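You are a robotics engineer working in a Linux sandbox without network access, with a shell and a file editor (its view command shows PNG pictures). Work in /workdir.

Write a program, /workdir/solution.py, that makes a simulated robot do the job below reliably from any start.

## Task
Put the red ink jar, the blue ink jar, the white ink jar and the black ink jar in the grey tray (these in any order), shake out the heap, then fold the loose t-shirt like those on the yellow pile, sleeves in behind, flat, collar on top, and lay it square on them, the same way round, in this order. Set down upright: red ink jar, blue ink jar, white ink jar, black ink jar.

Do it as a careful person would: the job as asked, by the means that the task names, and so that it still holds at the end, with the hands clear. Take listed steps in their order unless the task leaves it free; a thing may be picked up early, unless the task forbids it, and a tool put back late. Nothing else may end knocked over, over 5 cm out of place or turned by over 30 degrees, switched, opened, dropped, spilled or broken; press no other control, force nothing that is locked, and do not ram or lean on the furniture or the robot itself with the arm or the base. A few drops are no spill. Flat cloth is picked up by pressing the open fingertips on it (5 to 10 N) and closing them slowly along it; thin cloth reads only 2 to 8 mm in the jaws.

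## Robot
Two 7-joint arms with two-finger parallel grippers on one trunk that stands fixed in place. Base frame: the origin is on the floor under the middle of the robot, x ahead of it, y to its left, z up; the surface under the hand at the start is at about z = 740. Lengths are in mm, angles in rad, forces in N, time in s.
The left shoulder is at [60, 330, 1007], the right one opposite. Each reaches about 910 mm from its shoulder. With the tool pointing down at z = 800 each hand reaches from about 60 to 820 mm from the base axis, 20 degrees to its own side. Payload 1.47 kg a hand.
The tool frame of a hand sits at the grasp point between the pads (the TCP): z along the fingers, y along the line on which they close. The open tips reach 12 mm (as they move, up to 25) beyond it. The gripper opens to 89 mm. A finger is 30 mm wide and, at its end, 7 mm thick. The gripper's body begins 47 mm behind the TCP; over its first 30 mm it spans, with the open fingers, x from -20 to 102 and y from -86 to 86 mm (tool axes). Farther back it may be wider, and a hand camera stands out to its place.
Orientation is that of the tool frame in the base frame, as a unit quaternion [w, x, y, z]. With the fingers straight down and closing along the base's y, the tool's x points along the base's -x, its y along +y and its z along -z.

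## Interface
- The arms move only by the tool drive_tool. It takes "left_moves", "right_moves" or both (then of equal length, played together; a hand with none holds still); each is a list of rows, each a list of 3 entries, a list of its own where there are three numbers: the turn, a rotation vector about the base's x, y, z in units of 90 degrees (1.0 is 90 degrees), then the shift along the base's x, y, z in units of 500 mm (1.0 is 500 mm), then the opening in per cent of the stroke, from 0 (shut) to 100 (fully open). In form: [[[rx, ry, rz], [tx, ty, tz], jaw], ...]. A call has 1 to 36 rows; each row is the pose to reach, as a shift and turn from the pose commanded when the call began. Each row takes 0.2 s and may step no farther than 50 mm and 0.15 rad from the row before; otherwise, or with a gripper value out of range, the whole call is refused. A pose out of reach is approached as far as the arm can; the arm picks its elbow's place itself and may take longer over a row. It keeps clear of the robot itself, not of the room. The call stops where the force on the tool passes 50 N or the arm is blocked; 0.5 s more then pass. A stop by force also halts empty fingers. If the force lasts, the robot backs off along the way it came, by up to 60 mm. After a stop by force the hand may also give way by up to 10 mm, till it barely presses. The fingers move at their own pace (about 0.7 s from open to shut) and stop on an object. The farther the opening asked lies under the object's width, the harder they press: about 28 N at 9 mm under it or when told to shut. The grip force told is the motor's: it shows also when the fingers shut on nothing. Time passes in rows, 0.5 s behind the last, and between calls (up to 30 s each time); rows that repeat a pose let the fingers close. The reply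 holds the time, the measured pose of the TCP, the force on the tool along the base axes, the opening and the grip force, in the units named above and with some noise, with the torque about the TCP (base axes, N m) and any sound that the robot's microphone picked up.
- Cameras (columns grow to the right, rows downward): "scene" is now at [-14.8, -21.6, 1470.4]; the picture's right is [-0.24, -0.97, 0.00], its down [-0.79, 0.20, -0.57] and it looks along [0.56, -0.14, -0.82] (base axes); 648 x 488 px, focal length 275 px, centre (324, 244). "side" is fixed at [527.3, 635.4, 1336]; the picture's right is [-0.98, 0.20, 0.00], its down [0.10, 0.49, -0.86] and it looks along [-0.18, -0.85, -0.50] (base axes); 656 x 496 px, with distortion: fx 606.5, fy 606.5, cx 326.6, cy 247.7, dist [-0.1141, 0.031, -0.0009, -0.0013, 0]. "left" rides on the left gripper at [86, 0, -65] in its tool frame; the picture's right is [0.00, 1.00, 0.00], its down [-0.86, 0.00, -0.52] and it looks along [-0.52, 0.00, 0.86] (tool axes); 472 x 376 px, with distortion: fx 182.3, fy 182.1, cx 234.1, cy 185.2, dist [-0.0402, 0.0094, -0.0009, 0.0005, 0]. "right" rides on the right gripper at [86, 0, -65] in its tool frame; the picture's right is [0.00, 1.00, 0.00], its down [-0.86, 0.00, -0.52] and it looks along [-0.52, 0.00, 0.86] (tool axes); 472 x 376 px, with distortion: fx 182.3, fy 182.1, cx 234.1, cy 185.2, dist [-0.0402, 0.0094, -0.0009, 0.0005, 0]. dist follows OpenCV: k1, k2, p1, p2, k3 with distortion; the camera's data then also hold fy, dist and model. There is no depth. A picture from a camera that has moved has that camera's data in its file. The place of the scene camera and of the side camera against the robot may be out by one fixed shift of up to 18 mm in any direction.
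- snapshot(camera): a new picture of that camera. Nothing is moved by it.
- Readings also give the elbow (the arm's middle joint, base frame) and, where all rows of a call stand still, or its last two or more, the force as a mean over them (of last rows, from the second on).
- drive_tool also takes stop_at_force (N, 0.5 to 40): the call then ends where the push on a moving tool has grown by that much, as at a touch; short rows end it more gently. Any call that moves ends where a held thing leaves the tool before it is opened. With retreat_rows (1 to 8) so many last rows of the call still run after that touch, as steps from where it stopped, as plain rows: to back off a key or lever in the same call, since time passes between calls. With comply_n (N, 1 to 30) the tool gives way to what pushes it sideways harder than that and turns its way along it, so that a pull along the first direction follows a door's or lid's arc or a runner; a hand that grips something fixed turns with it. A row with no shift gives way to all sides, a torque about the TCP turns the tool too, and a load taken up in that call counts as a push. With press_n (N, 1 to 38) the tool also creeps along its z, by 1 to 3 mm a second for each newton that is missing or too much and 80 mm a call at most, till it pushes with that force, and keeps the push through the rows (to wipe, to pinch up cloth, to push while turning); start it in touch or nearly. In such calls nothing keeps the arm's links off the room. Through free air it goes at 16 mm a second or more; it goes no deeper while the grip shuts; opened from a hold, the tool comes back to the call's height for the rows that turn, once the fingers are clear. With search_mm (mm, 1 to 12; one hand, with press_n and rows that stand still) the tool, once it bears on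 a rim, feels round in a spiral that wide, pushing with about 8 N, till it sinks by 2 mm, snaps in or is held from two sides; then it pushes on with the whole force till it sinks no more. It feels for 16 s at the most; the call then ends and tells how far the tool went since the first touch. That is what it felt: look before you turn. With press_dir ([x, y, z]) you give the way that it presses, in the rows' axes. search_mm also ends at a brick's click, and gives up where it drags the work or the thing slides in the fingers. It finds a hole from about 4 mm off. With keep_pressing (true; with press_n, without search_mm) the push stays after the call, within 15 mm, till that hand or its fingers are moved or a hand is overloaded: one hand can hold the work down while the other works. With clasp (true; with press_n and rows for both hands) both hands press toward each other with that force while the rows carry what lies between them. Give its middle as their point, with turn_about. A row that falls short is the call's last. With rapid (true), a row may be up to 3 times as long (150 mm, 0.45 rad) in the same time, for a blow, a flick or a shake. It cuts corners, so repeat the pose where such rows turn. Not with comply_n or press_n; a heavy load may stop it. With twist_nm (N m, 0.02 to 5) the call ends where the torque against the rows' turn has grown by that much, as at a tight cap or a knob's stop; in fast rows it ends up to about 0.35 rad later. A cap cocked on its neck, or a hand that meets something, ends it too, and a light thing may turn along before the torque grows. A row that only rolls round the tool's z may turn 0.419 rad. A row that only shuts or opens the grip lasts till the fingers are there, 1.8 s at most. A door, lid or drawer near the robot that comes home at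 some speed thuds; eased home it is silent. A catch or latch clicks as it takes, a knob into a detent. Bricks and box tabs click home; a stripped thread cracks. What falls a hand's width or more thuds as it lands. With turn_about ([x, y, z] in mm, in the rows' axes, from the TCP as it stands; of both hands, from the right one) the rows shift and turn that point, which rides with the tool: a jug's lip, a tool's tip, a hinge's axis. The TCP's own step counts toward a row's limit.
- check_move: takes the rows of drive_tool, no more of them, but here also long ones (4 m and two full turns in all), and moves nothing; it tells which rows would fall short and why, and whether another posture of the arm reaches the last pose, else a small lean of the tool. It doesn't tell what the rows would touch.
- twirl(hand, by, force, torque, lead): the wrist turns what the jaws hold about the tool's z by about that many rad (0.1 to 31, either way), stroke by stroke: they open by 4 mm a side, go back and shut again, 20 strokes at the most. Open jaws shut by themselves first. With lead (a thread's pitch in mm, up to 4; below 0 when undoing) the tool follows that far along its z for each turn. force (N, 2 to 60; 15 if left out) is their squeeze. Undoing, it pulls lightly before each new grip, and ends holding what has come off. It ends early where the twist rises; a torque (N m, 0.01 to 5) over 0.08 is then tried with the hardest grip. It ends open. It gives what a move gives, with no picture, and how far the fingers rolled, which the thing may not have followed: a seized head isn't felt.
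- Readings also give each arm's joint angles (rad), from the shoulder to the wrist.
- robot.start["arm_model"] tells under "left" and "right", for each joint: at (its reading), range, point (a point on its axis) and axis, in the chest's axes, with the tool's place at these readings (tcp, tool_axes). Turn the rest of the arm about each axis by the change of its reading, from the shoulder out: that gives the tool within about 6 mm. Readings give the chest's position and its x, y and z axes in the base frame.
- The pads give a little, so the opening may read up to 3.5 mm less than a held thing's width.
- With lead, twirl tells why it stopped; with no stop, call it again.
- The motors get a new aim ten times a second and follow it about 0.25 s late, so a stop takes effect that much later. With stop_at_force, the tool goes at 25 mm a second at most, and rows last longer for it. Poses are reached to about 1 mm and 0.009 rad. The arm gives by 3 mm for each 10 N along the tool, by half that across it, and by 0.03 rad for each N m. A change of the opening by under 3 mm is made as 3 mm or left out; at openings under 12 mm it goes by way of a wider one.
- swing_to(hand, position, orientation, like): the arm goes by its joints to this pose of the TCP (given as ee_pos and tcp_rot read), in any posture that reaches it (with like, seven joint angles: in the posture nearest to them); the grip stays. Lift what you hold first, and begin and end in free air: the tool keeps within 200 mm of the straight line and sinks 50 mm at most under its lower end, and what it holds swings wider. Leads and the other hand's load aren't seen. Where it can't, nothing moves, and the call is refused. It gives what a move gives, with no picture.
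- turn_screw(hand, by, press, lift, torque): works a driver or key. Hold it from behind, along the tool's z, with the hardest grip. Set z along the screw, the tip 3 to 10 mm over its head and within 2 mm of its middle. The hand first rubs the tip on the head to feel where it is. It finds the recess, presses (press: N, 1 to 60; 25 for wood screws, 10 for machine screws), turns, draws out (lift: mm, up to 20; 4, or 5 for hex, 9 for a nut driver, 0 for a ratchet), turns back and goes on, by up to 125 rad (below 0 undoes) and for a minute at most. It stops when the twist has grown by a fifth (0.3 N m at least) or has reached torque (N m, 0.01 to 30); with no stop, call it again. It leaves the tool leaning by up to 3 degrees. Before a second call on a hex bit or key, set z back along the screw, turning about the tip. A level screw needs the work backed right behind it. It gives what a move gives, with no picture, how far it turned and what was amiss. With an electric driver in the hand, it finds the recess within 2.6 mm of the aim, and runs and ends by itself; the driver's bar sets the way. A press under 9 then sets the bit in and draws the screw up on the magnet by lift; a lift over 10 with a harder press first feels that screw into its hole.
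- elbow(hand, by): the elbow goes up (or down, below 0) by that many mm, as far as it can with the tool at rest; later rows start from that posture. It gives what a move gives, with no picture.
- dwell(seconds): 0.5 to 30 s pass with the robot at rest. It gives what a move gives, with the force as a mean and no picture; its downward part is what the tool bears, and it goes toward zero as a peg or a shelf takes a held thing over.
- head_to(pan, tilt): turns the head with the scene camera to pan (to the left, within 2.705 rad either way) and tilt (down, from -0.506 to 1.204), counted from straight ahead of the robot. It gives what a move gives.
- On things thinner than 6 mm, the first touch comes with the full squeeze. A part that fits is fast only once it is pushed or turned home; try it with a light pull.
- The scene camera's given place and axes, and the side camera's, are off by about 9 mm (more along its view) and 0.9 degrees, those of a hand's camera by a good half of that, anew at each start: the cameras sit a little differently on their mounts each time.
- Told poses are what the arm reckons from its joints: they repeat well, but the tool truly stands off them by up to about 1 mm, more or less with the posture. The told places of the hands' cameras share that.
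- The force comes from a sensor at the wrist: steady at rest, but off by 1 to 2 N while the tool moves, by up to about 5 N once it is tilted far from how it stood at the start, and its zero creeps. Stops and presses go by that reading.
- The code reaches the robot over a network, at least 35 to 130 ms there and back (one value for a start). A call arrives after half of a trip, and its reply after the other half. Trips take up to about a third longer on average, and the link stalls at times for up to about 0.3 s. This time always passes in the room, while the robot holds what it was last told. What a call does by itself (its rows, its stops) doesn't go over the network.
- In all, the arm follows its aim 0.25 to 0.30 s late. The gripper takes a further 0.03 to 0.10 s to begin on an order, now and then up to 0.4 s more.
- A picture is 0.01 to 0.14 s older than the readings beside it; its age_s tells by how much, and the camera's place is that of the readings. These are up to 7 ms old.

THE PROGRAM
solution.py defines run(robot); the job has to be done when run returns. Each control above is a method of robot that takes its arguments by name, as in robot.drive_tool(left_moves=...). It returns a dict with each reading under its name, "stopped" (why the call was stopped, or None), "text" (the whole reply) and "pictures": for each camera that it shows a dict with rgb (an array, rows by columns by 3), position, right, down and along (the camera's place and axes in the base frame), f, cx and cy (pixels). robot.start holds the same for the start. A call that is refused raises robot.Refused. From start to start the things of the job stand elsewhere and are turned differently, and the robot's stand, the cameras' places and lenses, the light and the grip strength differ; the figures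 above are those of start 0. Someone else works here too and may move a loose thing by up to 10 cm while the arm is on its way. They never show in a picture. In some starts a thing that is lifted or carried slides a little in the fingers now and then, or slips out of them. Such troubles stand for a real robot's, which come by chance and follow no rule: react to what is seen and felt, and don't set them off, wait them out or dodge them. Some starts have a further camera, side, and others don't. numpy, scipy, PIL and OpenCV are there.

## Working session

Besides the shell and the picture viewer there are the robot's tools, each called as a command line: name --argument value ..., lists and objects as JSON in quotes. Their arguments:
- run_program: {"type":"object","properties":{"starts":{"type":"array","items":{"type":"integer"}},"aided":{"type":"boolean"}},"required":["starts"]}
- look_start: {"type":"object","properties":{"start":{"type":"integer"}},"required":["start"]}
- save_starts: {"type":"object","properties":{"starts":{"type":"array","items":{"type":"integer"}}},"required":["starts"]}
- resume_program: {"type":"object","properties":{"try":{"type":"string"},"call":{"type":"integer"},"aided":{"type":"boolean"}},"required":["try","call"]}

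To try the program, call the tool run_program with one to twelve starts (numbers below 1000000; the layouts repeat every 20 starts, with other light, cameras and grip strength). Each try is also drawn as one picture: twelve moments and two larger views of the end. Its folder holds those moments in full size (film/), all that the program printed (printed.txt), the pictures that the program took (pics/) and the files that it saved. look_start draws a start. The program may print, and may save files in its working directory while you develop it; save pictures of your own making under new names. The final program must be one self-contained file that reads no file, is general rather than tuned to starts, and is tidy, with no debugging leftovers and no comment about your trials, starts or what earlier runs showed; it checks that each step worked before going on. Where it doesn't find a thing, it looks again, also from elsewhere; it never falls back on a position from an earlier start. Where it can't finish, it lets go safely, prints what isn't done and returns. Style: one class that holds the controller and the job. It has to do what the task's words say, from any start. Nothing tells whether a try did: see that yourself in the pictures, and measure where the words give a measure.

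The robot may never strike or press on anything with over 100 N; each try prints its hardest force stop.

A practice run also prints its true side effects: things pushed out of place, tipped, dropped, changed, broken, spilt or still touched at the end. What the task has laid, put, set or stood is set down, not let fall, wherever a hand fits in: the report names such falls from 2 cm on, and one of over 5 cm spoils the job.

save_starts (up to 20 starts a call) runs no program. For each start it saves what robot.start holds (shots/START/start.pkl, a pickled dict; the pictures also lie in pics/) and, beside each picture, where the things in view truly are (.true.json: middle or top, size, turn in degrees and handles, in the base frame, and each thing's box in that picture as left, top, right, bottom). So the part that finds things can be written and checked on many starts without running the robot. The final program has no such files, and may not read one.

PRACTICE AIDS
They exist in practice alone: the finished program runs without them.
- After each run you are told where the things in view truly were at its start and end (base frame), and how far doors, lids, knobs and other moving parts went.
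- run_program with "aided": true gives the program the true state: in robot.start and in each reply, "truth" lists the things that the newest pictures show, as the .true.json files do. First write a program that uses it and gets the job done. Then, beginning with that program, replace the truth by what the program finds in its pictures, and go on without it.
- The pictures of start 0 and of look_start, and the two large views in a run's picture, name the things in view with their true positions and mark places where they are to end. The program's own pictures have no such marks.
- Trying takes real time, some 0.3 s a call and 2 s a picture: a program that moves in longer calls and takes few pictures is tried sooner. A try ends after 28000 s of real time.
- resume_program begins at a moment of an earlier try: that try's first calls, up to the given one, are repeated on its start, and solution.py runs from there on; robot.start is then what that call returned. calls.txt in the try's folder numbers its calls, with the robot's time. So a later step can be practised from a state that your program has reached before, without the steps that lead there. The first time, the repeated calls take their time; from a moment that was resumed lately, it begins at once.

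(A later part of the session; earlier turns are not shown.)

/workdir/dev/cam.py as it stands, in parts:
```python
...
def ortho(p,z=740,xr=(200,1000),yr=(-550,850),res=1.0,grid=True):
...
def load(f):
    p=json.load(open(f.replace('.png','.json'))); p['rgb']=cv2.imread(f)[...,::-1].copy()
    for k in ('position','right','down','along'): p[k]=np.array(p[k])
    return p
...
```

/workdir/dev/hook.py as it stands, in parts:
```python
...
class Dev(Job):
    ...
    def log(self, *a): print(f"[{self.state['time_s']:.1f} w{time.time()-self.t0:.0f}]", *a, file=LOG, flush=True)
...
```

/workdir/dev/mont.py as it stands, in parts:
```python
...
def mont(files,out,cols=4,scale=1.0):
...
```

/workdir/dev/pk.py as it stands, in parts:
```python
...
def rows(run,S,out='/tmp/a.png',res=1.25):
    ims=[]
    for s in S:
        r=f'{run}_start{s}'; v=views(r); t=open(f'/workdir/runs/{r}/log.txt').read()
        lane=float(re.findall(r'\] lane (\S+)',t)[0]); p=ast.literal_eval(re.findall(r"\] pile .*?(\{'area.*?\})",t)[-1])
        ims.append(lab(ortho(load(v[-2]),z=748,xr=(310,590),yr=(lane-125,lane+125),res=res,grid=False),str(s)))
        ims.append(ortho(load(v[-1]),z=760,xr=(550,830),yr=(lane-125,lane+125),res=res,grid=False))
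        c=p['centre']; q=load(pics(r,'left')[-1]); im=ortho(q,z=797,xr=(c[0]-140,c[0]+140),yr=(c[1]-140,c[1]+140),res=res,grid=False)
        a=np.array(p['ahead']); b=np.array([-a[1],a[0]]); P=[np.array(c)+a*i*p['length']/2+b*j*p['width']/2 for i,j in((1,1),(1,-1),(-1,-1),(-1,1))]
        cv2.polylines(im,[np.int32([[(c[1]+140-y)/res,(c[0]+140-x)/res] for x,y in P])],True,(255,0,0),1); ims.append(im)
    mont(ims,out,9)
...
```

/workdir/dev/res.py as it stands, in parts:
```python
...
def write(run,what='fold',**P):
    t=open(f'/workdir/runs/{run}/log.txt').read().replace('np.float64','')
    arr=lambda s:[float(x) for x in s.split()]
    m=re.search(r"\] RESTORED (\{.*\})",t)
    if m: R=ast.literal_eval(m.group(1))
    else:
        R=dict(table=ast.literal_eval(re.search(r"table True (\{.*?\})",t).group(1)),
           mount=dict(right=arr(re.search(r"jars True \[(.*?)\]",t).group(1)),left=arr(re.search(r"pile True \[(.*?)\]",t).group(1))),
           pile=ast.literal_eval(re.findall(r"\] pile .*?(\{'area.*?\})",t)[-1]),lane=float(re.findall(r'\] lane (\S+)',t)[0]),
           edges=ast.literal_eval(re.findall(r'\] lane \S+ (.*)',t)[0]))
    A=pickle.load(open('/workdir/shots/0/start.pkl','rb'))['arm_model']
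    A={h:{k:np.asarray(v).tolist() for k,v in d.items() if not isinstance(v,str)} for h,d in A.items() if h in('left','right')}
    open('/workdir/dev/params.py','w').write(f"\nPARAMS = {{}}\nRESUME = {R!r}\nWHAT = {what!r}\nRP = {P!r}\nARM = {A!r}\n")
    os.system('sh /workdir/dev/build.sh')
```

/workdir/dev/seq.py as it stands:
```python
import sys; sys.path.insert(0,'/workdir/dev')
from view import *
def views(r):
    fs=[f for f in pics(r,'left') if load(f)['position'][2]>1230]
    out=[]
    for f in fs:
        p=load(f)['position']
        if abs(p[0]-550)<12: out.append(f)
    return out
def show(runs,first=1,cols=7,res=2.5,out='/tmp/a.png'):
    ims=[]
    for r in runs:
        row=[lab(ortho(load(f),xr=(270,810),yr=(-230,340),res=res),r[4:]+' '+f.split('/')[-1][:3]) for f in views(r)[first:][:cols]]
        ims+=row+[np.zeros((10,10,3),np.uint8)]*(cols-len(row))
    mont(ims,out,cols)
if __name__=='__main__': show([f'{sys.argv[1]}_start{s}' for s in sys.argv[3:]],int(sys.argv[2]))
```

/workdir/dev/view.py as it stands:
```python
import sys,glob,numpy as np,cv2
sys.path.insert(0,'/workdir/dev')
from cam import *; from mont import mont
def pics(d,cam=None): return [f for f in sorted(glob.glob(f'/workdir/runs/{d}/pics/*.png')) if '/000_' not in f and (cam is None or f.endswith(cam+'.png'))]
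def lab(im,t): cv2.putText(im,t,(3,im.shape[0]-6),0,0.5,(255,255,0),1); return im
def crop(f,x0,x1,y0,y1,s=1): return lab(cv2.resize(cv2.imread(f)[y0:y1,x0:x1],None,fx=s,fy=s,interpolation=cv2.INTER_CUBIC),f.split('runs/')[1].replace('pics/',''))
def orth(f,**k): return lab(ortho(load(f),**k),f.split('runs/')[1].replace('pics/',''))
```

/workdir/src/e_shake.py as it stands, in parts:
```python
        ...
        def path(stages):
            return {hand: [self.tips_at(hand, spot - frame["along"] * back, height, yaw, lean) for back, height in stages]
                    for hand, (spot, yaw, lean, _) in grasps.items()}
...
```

```bash
cd /workdir; cat > dev/rv.py <<'E'
"""compact view of resumed tries"""
import sys; sys.path.insert(0,'/workdir/dev')
from seq import *
import re,ast,tab
def rv(runs,res=1.1):
    ims=[]; cols=0; rows=[]
    for r in runs:
        r=glob.glob(f'/workdir/runs/{r}_start*')[0].split('/')[-1] if '_' not in r else r
        t=open(f'/workdir/runs/{r}/log.txt').read(); lane=float(re.findall(r'\] lane (\S+)',t)[0]); row=[]
        for f in views(r)[1:]:
            row.append(lab(ortho(load(f),z=750,xr=(310,820),yr=(lane-235*(not row)-125*bool(row),lane+235*(not row)+125*bool(row)),res=res,grid=False),r[:3]+' '+f.split('/')[-1][:3]))
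        if '] laid' in t:
            p=ast.literal_eval(re.findall(r"\] pile .*?(\{'area.*?\})",t)[-1]); c=p['centre']; im=ortho(load(pics(r,'left')[-1]),z=805,xr=(c[0]-140,c[0]+140),yr=(c[1]-150,c[1]+150),res=res,grid=False)
            a=np.array(p['ahead']); b=np.array([-a[1],a[0]]); P=[np.array(c)+a*i*p['length']/2+b*j*p['width']/2 for i,j in((1,1),(1,-1),(-1,-1),(-1,1))]
            cv2.polylines(im,[np.int32([[(c[1]+150-y)/res,(c[0]+140-x)/res] for x,y in P])],True,(255,0,0),1)
            sv=cv2.resize(cv2.imread(pics(r,'right')[-1])[60:170,140:310],(im.shape[1],int(im.shape[1]*110/170)),interpolation=cv2.INTER_CUBIC)
            row.append(np.vstack([im,sv]))
        h=max(i.shape[0] for i in row); rows.append(np.hstack([np.pad(i,((0,h-i.shape[0]),(0,4),(0,0))) for i in row]))
        tab.tab(r[:3],[r.split('start')[1]]); print('   ',re.findall(r'\] P (\{.*)',t)[-1:],re.findall(r'  strip (.*)',t.replace('.0',''))[-1:],re.findall(r' w(\d+)\]',t)[-1],'s')
    mont(rows,'/tmp/a.png',1 if rows[0].shape[1]>900 else 2)
if __name__=='__main__': rv(sys.argv[1:])
E
ls runs/014_start22/pics | head; python dev/rv.py 014; head -4 runs/014_start22/log.txt | cut -c1-100
```

```text
213_left.json
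213_left.png
215_left.json
215_left.png
232_left.json
232_left.png
248_left.json
248_left.png
22  flat 5/27 e -1 7/37 de 1 9/34 []
    ["{'seam': (178, 322), 'strip': 1, 'sflip': 0}"] ['[-85, -87, -89, -90, -84, -87, -88] [93, 87, 82, 78, 71, 67, 61]'] 226 s
[264.1 w0] P 4 {}
[264.1 w0] RESTORED {'table': {'left': 739.3499999999999, 'right': 739.51}, 'mount': {'right': [-6.5
[264.1 w0] P {'seam': (178, 322), 'strip': 1, 'sflip': 0}
[264.1 w0] pile {'area': 34609.5, 'centre': [511.1, 403.4], 'ahead': [0.999, -0.043], 'width': 175.3
```

View /tmp/a.png

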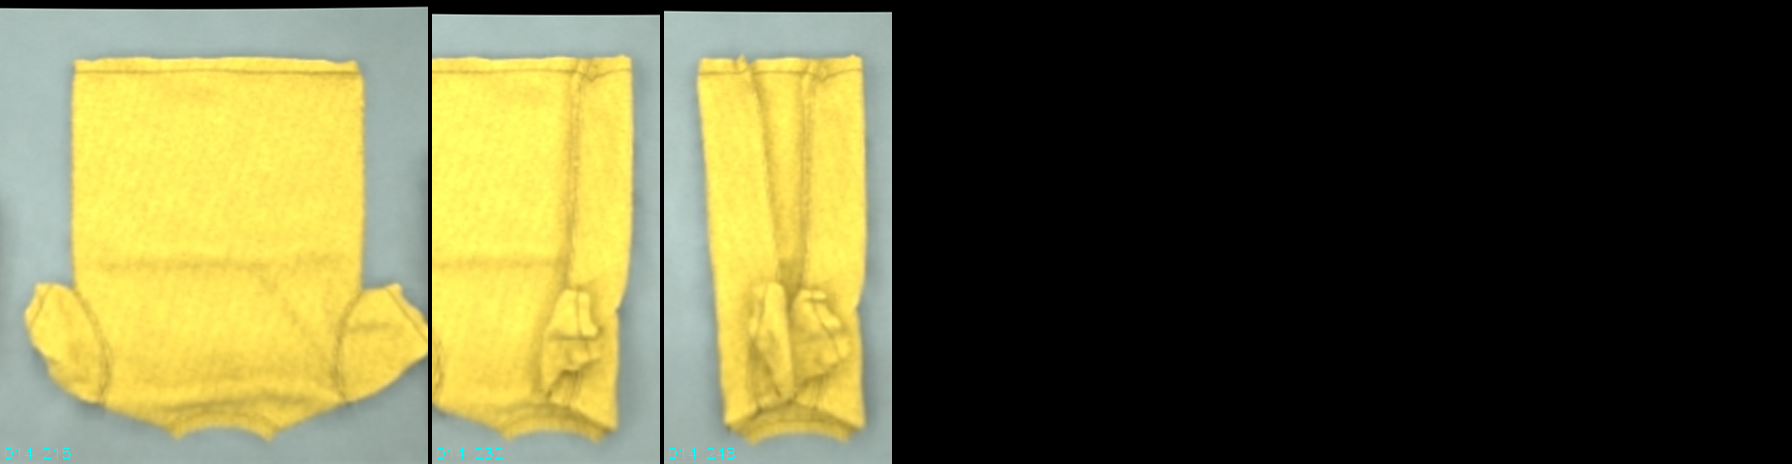

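```bash
cd /workdir && ls && wc -l src/*.py dev/*.py && cat dev/params.py | cut -c1-400 && cat dev/x.py dev/hook.py
```

```text
__pycache__
dev
old
pics
runs
shots
solution.py
src
start0
   242 src/a_head.py
   186 src/b_vision.py
   163 src/c_jars.py
    71 src/d_pile.py
   280 src/e_shake.py
   187 src/f_fold.py
    61 dev/base0.py
   119 dev/base1.py
    30 dev/cam.py
     4 dev/ed.py
    74 dev/exp.py
    11 dev/ho.py
   124 dev/hook.py
    40 dev/kin.py
    33 dev/kmock.py
    13 dev/lg.py
    34 dev/mock.py
    13 dev/mont.py
     6 dev/params.py
    15 dev/pk.py
    16 dev/res.py
    21 dev/rv.py
    16 dev/seq.py
    16 dev/stages.py
    21 dev/t1.py
    14 dev/t2.py
     8 dev/t3.py
    18 dev/t_hem.py
    23 dev/t_hem2.py
    40 dev/t_jars.py
     6 dev/t_mock.py
    16 dev/t_wall.py
    16 dev/tab.py
     7 dev/view.py
    32 dev/x.py
  1976 total

PARAMS = {}
RESUME = {'table': {'left': 739.3499999999999, 'right': 739.51}, 'mount': {'right': [-6.53, 2.01, 1.1, 0.38, 0.19, -0.08], 'left': [0.34, 1.66, -1.7, 0.36, -0.06, 0.16]}, 'pile': {'area': 34609.5, 'centre': [511.1, 403.4], 'ahead': [0.999, -0.043], 'width': 175.3, 'length': 209.3, 'top': 780.5}, 'lane': 58.40638351480119, 'edges': (-194.5532117376754, 311.3659787672778)}
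WHAT = 'fold'
RP = {'seam': (178, 322), 'strip': 1, 'sflip': 0}
ARM = {'left': {'at': [0.4393, 0.14626, 0.25988, 1.46468, -0.0377, 1.53554, -2.44329], 'range': [[-3.05433, 3.05433], [-2.02458, 2.05949], [-3.05433, 3.05433], [-0.05236, 3.15905], [-3.05433, 3.05433], [-1.65806, 3.10669], [-3.05433, 3.05433]], 'point': [[60.0, 330.0, 0.0], [60.0, 330.0, 0.0], [98.7, 311.8, 289.9], [138.3, 278.3, 282.5], [404.6, 58.8, 347.8], [404.6, 58.8, 347.8], [462.8, 10.0, 25

    # ------------------------------------------------------------------- the job

    def fold_onto_pile(self):
        """One go at the shirt, from however it lies; True if it ends neatly on the pile."""
        opened = self.shake_out()
        self.log('flat', opened and self.brief(opened[1]), self.tr())
        packet = opened and self.fold(*opened)
        if not packet:
            return False
        self.pile.update(self.folded_shirt(self.pile["centre"], self.pile["top"] - 8) or {})
        for _ in range(3):
            if self.lay_on_pile(packet):
                return self.lies_on_pile()
            packet = self.look_at_packet(packet["ahead"])
            if packet is None:
                break
        return False

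    def run(self):
        P = self.P
        self.state.update(self.robot.head_to(pan=0.1, tilt=0.85))
        self.log('table', self.feel_table(), self.table)
        self.log('jars', self.put_jars_in_tray(), self.mount['right'].round(2))
        self.log('pile', self.measure_pile(), self.mount['left'].round(2), self.brief(self.pile), self.tr('folded yellow t-shirt'))
        self.find_lane()
        self.log('lane', self.lane, self.lane_edges)
        if P.get('dry'):
            return self.dry_run()
        self.log('DONE', self.fold_onto_pile())
        self.look_from('right', self.viewpoint('right', self.pile['centre'] + [-20, -300], 130, 260, (6, 72)))
        self.travel()

import time, traceback
LOG = open('log.txt', 'w')
IDS={(556, -273, 355, -317): 0, (564, -274, 359, -297): 1, (577, -268, 376, -314): 2, (568, -267, 363, -287): 3, (585, -207, 418, -327): 4, (573, -266, 369, -294): 5, (564, -271, 358, -275): 6, (569, -283, 368, -329): 7, (570, -272, 374, -333): 8, (528, -317, 332, -378): 9, (581, -257, 391, -335): 10, (574, -258, 375, -311): 11, (577, -251, 380, -311): 12, (563, -268, 360, -299): 13, (578, -287, 377, -334): 14, (571, -257, 374, -316): 15, (582, -228, 382, -279): 16, (577, -273, 375, -315): 17, (558, -289, 355, -324): 18, (582, -233, 386, -294): 19}
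class Dev(Job):
    def __init__(self, robot):
        self.t0 = time.time(); self.truth = {}; self.calls = 0
        super().__init__(robot)
        T = {t['name']: t for t in robot.start.get('truth', [])}
        self.k = None
        if 'grey tray' in T and 'black ink jar' in T:
            p = np.r_[T['grey tray']['centre'][:2], T['black ink jar']['centre'][:2]]
            self.k = min(IDS.items(), key=lambda kv: np.linalg.norm(kv[0] - p))[1]
        self.P = PARAMS.get(self.k, PARAMS.get('all', {}))
        self.log('P', self.k, self.P)
    def resume(self):
        R = RESUME; self.P = RP; self.log('RESTORED', R); self.log('P', RP)
        if 'arm_model' not in self.robot.start: self.log('no arm model'); self.robot.start['arm_model'] = ARM
        self.table = R['table']; self.mount = {h: np.array(v) for h, v in R['mount'].items()}
        self.pile = {k: np.array(v) for k, v in R['pile'].items()}; self.pile['print'] = np.zeros((4400, 2)); self.lane = R['lane']; self.lane_edges = R['edges']
        self.aim = {h: self.measured(h, 180.0, self.opening(h)) for h in HANDS}
        self.log('pile', self.brief(self.pile)); self.log('lane', self.lane, self.lane_edges)
        getattr(self, 'do_' + WHAT)()
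    def side_look(self):
        self.look_from('right', self.viewpoint('right', self.pile['centre'] + [-20, -300], 130, 260, (6, 72)))
    def do_fold(self):
        shirt = self.look_at_shirt(); frame = self.flat_frame(shirt, self.find_hem(shirt))
        for _ in range(self.P.get('peels', 0)):
            self.free_sleeves(shirt, frame); shirt = self.look_at_shirt(); frame = self.flat_frame(shirt, self.find_hem(shirt))
        self.log('flat', self.brief(frame), self.tr())
        packet = self.fold(shirt, frame)
        if packet and self.P.get('lay', 1): self.lay_on_pile(packet); self.lies_on_pile(); self.side_look()
    def do_half(self):
        shirt = self.look_at_shirt(5); frame = self.strip_frame(shirt, self.shirt_frame(np.array([750., self.lane]), [-1, 0]))
        self.fold_in_half(shirt, frame, 0); packet = self.look_at_packet(-frame['along'])
        if packet and self.P.get('lay', 1): self.lay_on_pile(packet); self.lies_on_pile(); self.side_look()
    def do_lay(self):
        self.lay_on_pile(self.look_at_packet(np.array([1., 0]))); self.lies_on_pile(); self.side_look()
    def do_all(self):
        self.log('DONE', self.fold_onto_pile()); self.side_look()
    def log(self, *a): print(f"[{self.state['time_s']:.1f} w{time.time()-self.t0:.0f}]", *a, file=LOG, flush=True)
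    def brief(self, d): return None if d is None else {k: np.round(v, 3 if k in ('ahead','along') else 1).tolist() for k, v in d.items() if np.size(v) <= 2 and k not in ('across','cut','red','blue','print')}
    def tr(self, name='yellow t-shirt'):
        t = self.truth.get(name); return t and {k: v for k, v in t.items() if k not in ('name', 'box')}
    def shot(self, what): self.snapshot('scene'); self.snapshot('side'); self.log(what, self.tr())
    def snapshot(self, camera):
        p = super().snapshot(camera)
        for t in self.state.get('truth', []): self.truth[t['name']] = t
        return p
    def play(self, tracks, options):
        import sys
        if self.dry:
            for h, t in tracks.items():
                for p in t: p[2] = max(p[2], 895)
        ok = super().play(tracks, options)
        f = sys._getframe(1); names = []
        while f and len(names) < 2:
            if f.f_code.co_name not in ('move', '<genexpr>', 'sweep'): names.append(f.f_code.co_name)
            f = f.f_back
        self.watch(names)
        if not ok or names[0] not in ('look_from','travel','touch') or self.dry:
            self.log('   ', '<'.join(names), 'ok' if ok else 'SHORT', *[f"| {h[0].upper()} {self.measured(h, self.aim[h][3], 0)[:6].round().astype(int).tolist()} F{np.round(self.state[h+'_ft_force'],1).tolist()} o{self.state[h+'_opening']} g{self.state[h+'_grip_force']} E{np.round(self.state[h+'_elbow']).astype(int).tolist()}" + (f" J{np.round(self.state[h+'_joint angles'],1).tolist()}" if self.dry or not ok else '') + ('' if ok else f" want {t[-1][:6].round().astype(int).tolist()}") for h, t in tracks.items()], (self.state['stopped'] or '')[:110], '' if ok or self.state['stopped'] else self.state['text'][:200].replace('\n', ' '))
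        return ok
    dry = False
    hard = ''
    def watch(self, where):
        import re
        m = re.search(r'hardest press[^:]*: (\d+)', self.state.get('text', ''))
        if m and m.group(1) != self.hard: self.hard = m.group(1); self.log('    HARD', self.hard, where, [np.round(self.state[h+'_elbow']).tolist() for h in HANDS])
    def swing(self, hand, goal):
        t = self.state['time_s']; super().swing(hand, goal); self.watch('swing')
        err = np.linalg.norm(self.measured(hand, goal[3], 0)[:6] - goal[:6])
        self.log('    swing', 'ok' if err < 3 else 'SHORT', hand[0], goal[:6].round().astype(int).tolist(), round(err, 1), round(self.state['time_s'] - t, 1), np.round(self.state[hand+'_elbow']).astype(int).tolist(), np.round(self.state[hand+'_joint angles'], 1).tolist(), self.state['stopped'] or '')
    def raise_elbows(self):
        b = [np.round(self.state[h+'_elbow']).tolist() for h in HANDS]; t = self.state['time_s']
        super().raise_elbows()
        if self.state['time_s'] != t: self.log('    ELBOW', b, [np.round(self.state[h+'_elbow']).tolist() for h in HANDS], round(self.state['time_s']-t, 1))
    def dry_run(self):
        self.dry = True
        self.holds_cloth = lambda hands: True
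        half=[(160,0),(160,250),(190,262),(240,332),(178,365),(50,421),(0,402)]
        pts=half+[(-u,a) for u,a in half[-2::-1]]
        L = self.lane
        def mk(o,al):
            al=np.array(al,float); ac=np.array([al[1],-al[0]]); Q=np.array([np.array(o)+u*ac+a*al for u,a in pts])
            return {'outline':np.concatenate([np.linspace(Q[i],Q[(i+1)%len(Q)],int(np.linalg.norm(Q[i]-Q[(i+1)%len(Q)])/1.5),endpoint=False) for i in range(len(Q))])}
        look = lambda: self.look_from("left", self.viewpoint("left", (550, self.lane), 530, lean=(11, 0)))
        mv = self.move
        def move(paths, step=45.0, **o):
            if o.get('stop_at_force') == 2.5: return mv({h: [self.pose(self.aim[h][0], L + SIDE[h]*210, *self.aim[h][2:4])] for h in HANDS})
            return mv(paths, step, **o)
        self.move = move
        self.cloth_pieces = lambda *a: []
        A = lambda *a: np.array(a, float)
        look()
        if self.P['dry'] == 'B':
            self.spread_by_ends(A((470, L+130), (600, L-60)), A(0, -1)); look()
            self.lay_out_by_hem([A(350, 150), A(670, 150)], A(0, 1), 14); look()
        else:
            self.spread_by_ends(A((470, L+130), (600, L-60)), A(0, 1)); look()
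            self.lay_out_by_hem([A(690, L+160), A(690, L-160)], A(1, 0), 14); look()
        s=mk((755,L),(-1,0)); f=self.flat_frame(s,Job.find_hem(self,s))
        self.free_sleeves(s, f); look()
        for side in (-1, 1): self.fold_side(s, f, side, 0); look()
        self.fold_in_half(s, dict(f, half=87), 0); look()
        self.lay_on_pile(dict(centre=A(675, L), ahead=A(1, 0), length=218, width=178)); look()
        self.dry = False
        self.look_from('right', self.viewpoint('right', self.pile['centre'] + [-20, -300], 150, 260, (6, 62)))
        self.travel()
    def find_lids(self, picture, centre, half):
        l = super().find_lids(picture, centre, half)
        self.log('  lids err', {c: (xy - self.truth[c+' ink jar']['centre'][:2]).round().tolist() if c+' ink jar' in self.truth else xy.round().tolist() for c, xy in l.items()})
        return l
    def find_tray(self, picture, centre, half):
        t = super().find_tray(picture, centre, half)
        self.log('  tray', self.brief(t), self.tr('grey tray') and (self.tr('grey tray')['centre'], self.tr('grey tray')['yaw']))
        return t
    def find_hem(self, shirt):
        h = super().find_hem(shirt)
        self.log('  hem', h and np.round(h).tolist(), self.brief(shirt), self.tr())
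        return h
def run(robot):
    try: Dev(robot).resume() if 'RESUME' in globals() else Dev(robot).run()
    except Exception: print(traceback.format_exc()[-900:]); print(traceback.format_exc(), file=LOG, flush=True)
```

```bash
cd /workdir && cat src/f_fold.py
```

```text
    # ------------------------------------------------------------------- folding

    @staticmethod
    def place(frame, across, along):
        return frame["origin"] + across * frame["across"] + along * frame["along"]

    def arc(self, hand, grasp, end, lean, rise, rows, early=1):
        """Poses that carry pinched cloth over a fold, low enough to leave it slack."""
        start, yaw, first_lean, _ = grasp
        peak = 0.375 * np.linalg.norm(end - start)
        poses = []
        for part in np.arange(1, rows + 1) / rows:
            done = (part + np.sin(np.pi * part / 2) ** 2) / 2
            poses.append(self.tips_at(hand, start + (end - start) * done, peak * np.sin(np.pi * part) + rise * part,
                                      yaw, first_lean + (lean - first_lean) * min(1, early * done)))
        return poses

    def reach_out(self, shirt, frame, side):
        """How far the outline reaches to one side, at stations from the hem to the shoulder."""
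        stations, _, reach = self.profile(shirt["outline"], frame["origin"], frame["along"], side * frame["across"], 15, 375)
        return stations, reach

    def side_fold(self, hand, frame, side, reach, station, crease, lean):
        """A grasp at a side of the shirt, and the arc that folds it in about a crease."""
        outward, ahead = side * frame["across"], -frame["along"]
        grasp = self.edge_grasp(hand, self.place(frame, side * reach, station), outward, 180, lean=ahead * (lean @ ahead))
        end = grasp[0] - outward * 2 * (reach - BITE - crease)
        lean = self.reach_lean(hand, end - 30 * outward, lean=lean, line=ahead)
        return grasp, self.arc(hand, grasp, end, lean, 7 if hand == "left" else 12, 8, early=4)

    def fold_side(self, shirt, frame, side, deeper):
        """Fold one side in: the right hand takes the sleeve and makes room, then the left one takes the hem's corner.
        Both grasps lie deeper in by some mm; that of the sleeve also keeps off the tray's board and the pile."""
        stations, reach = self.reach_out(shirt, frame, side)
        room = side * (self.lane_edges[side > 0] - self.place(frame, 0, 320)[1]) - 32
        tip = min(reach[stations > 250].max() - 3, room) - deeper
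        sleeve = np.median(stations[(stations > 250) & (reach > tip - 3)])
        if self.P.get('seam'): tip, sleeve = self.P['seam']
        outward, crease = side * frame["across"], self.P.get('crease', 87)
        self.log('  ends', round(tip), round(room), round(sleeve), np.median(reach[stations < 40]).round())
        cuff, cuff_arc = self.side_fold("right", frame, side, tip, sleeve, crease - self.P.get('scor', 7), self.P.get('sflip', 20) * (side > 0) * outward)
        corner, corner_arc = self.side_fold("left", frame, side, np.median(reach[stations < 40]) - deeper, 18 + deeper,
                                            crease + self.P.get('hcor', 4), -22 * frame["along"])
        self.travel(left=self.rest_pose("left") + [0, 110 * (side + 1), 0, 0, 0, 0, 0])
        if not self.pinch({"right": cuff}, jaw=30):
            return False
        self.move({"right": cuff_arc[1:2]})
        self.move({"left": [self.tips_at("left", corner[0], 150, *corner[1:3], 36)]}, FAST)
        if not self.pinch({"left": corner}):
            self.move({"right": [cuff_arc[0], self.tips_at("right", cuff[0], 8, *cuff[1:3])]})
            self.let_go({"right": outward}, 20, back=0)
            return False
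        self.move({"left": corner_arc, "right": cuff_arc[1:2] + cuff_arc[1:]})
        self.let_go(dict.fromkeys(HANDS, -outward))
        return True

    def refit(self, shirt, frame, side):
        """The frame again, from the hem and a side that is still open."""
        stations, _, reach = self.profile(shirt["outline"], frame["origin"], frame["along"], side * frame["across"], 25, 200)
        slope, offset = self.fit_line(stations, side * (reach - frame["half"]))
        frame = dict(frame, **self.shirt_frame(self.place(frame, offset, 0), frame["along"] + slope * frame["across"]))
        hem = np.median(self.profile(shirt["outline"], frame["origin"], side * frame["across"], frame["along"], 0, 130)[1])
        return dict(frame, origin=self.place(frame, 0, hem))

    def strip_frame(self, shirt, frame):
        """The frame of the strip that is left when both sides are folded in."""
        stations, low, high = self.profile(shirt["outline"], frame["origin"], frame["along"], frame["across"], 20, 380)
        self.log('  strip', low[::12].round().tolist(), high[::12].round().tolist())
        slope, offset = self.fit_line(stations, (low + high) / 2)
        frame = self.shirt_frame(self.place(frame, offset, 0), frame["along"] + slope * frame["across"],
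                                 half=np.median(high - low) / 2, spread=np.ptp(high - low))
        _, hem, collar = self.profile(shirt["outline"], frame["origin"], frame["across"], frame["along"], -70, 70)
        return dict(frame, origin=self.place(frame, 0, np.median(hem)), length=np.percentile(collar, 85) - np.median(hem))

    def fold_in_half(self, shirt, frame, deeper):
        """Carry the strip's collar over to its hem, so that the part with the collar is as long as the pile."""
        outward, bite = frame["along"], self.P.get('hbite', 28) + deeper
        crease = frame["length"] - self.pile["length"] - self.P.get('longer', 30)
        grasps = self.top_grasps(shirt, frame, max(frame["half"] - 22, 64), bite, self.P.get('hl0', 7))
        if not self.pinch(grasps, jaw=bite + 20, height=self.P.get('hh', 0)):
            return False
        paths = {}
        for hand, grasp in grasps.items():
            end = grasp[0] - 2 * outward * ((grasp[0] - frame["origin"]) @ outward - crease)
            lean = self.reach_lean(hand, end - 30 * outward, lean=-outward * self.P.get('hlean', 25), line=outward)
            paths[hand] = self.arc(hand, grasp, end, lean, 12, 12)
        self.move(paths)
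        self.let_go(dict.fromkeys(HANDS, -outward), 35)
        return True

    def misfit(self, packet):
        """How far a folded shirt is from the pile's size or from a rectangle, as a share of what is allowed."""
        offsets = packet["outline"] - packet["centre"]
        beyond = max(np.abs(offsets @ packet["ahead"]).max() - packet["length"] / 2,
                     np.abs(offsets @ self.left_of(packet["ahead"])).max() - packet["width"] / 2)
        self.log('  misfit', round(beyond), round(packet['width']), round(packet['length']), round(len(packet['print']) / len(self.pile['print']), 2), *np.round([(p['print'].mean(0) - p['centre']) @ v for p in (packet, self.pile) for v in (p['ahead'], self.left_of(p['ahead']))]).astype(int))
        return max(abs(packet["width"] - self.pile["width"]) / 25, abs(packet["length"] - self.pile["length"]) / 25, beyond / 15)

    def look_at_packet(self, ahead):
        """The folded shirt in the lane if it is neat, with its print on top and its collar ahead; else None."""
        shirt = self.look_at_shirt(15)
        if shirt is None or self.print_side(shirt, self.left_of(ahead)) <= 0:
            return None
        packet = dict(shirt, **self.rectangle(shirt, self.rectangle(shirt, ahead)["ahead"]))
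        self.log('half', self.brief(packet), self.tr())
        return packet if self.misfit(packet) < self.P.get('neat', 1.3) else None

    def fold(self, shirt, frame):
        """Fold both sides onto the back and then the collar over; returns the folded shirt if it is neat."""
        for side in (-1, 1):
            for deeper in (0, 6, 12):
                folded = self.fold_side(shirt, frame, side, deeper)
                shirt = self.look_at_shirt(5)
                if shirt is None:
                    return None
                if folded:
                    break
                frame = self.refit(shirt, frame, side)
            frame = self.refit(shirt, frame, 1) if side < 0 else self.strip_frame(shirt, frame)
            reach = self.reach_out(shirt, frame, side)[1]
            self.log('side', side, folded, reach[::9].round().tolist(), self.brief(frame), self.tr())
            if np.abs(reach - self.pile["width"] / 2).max() > self.P.get('tol', 35):
                return None
        if self.P.get('strip'): return None
        for deeper in (0, 8, 16):
            if self.fold_in_half(shirt, frame, deeper):
                return self.look_at_packet(-frame["along"])
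            shirt = self.look_at_shirt(5)
            if shirt is None:
                break
            frame = self.strip_frame(shirt, frame)
        return None

    # --------------------------------------------------------- laying on the pile

    def lay_on_pile(self, packet):
        """Hang the folded shirt from the corners of its fold and draw it onto the pile, collar first."""
        P, pile = self.P, self.pile
        bite, half = P.get('cbite', 28), max(packet["width"] / 2 - P.get('cin', 20), 64)
        fold = packet["centre"] - packet["ahead"] * packet["length"] / 2
        turn = self.bearing(packet["ahead"])
        grasps = {hand: self.edge_grasp(hand, fold + SIDE[hand] * half * self.left_of(packet["ahead"]), -packet["ahead"],
                                        180 + 90 * SIDE[hand], bite) for hand in HANDS}
        self.travel()
        if not self.take_edge(grasps, turn, jaw=bite + 22, height=4, over=80):
            return False
        hang, top = packet["length"] - bite, pile["top"] - self.table["left"]
        high = hang + top + 25
        start = fold + packet["ahead"] * bite
        stages = [self.holding(start + packet["ahead"] * hang * 0.4 * part, high * part, half, turn, 15 * part)
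                  for part in (0.1, 0.3, 0.65, 1)]
        ahead, turn = pile["ahead"], self.bearing(pile["ahead"])
        near = pile["centre"] - ahead * (packet["length"] / 2 - bite + 3)
        corner, run = near - self.left_of(ahead) * half, hang - 15
        while run > hang / 2 and not self.reaches("right", corner + ahead * run, hang + top,
                                                  self.reach_lean("right", corner + ahead * run, hang + top, ahead * 15)):
            run -= 5
        self.log('  run', round(run), round(hang))
        stages += [self.holding(near + ahead * run, high, half, turn, 15)] * 3
        if not self.sweep(stages):
            self.set_down()
            return False
        stages = []
        for part in np.arange(0, 11) / 10:
            ex, ez = np.multiply(P.get('ex', (0, 10)), np.sin(np.pi * part))
            stages.append(self.holding(near + ahead * min(run, hang * (1 - part) + ex), top + 4 + hang * (1 - part) + ez, half, turn,
                                       15 + (P.get('drop', 20) - 15) * part))
        self.sweep(stages)
        self.let_go(dict.fromkeys(HANDS, -ahead), 30, back=P.get('back', 15))
        return True

    def lies_on_pile(self):
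        """Whether the shirt shows its print on the pile, the same way round, with the edges of both together."""
        top = self.folded_shirt(self.pile["centre"], self.pile["top"] + 12)
        self.log('laid', self.brief(top), self.tr(), self.tr('folded yellow t-shirt'))
        return (top is not None and self.misfit(top) < 1 and top["ahead"] @ self.pile["ahead"] > np.cos(np.radians(10))
                and np.linalg.norm(top["centre"] - self.pile["centre"]) < 15)

    def take_off_pile(self):
        """Bring whatever lies loose on the pile back to the lane."""
        height = self.pile["top"] - self.table["left"]
        grasp = (self.pile["centre"], 180, np.zeros(2), np.zeros(2))
        self.travel(left=self.tips_at("left", grasp[0], height + 120, 180))
        if self.pinch({"left": grasp}, jaw=50, height=height + 2, over=height + 80):
            self.move({"left": [self.raised("left", 380)]})
            self.set_down()
```

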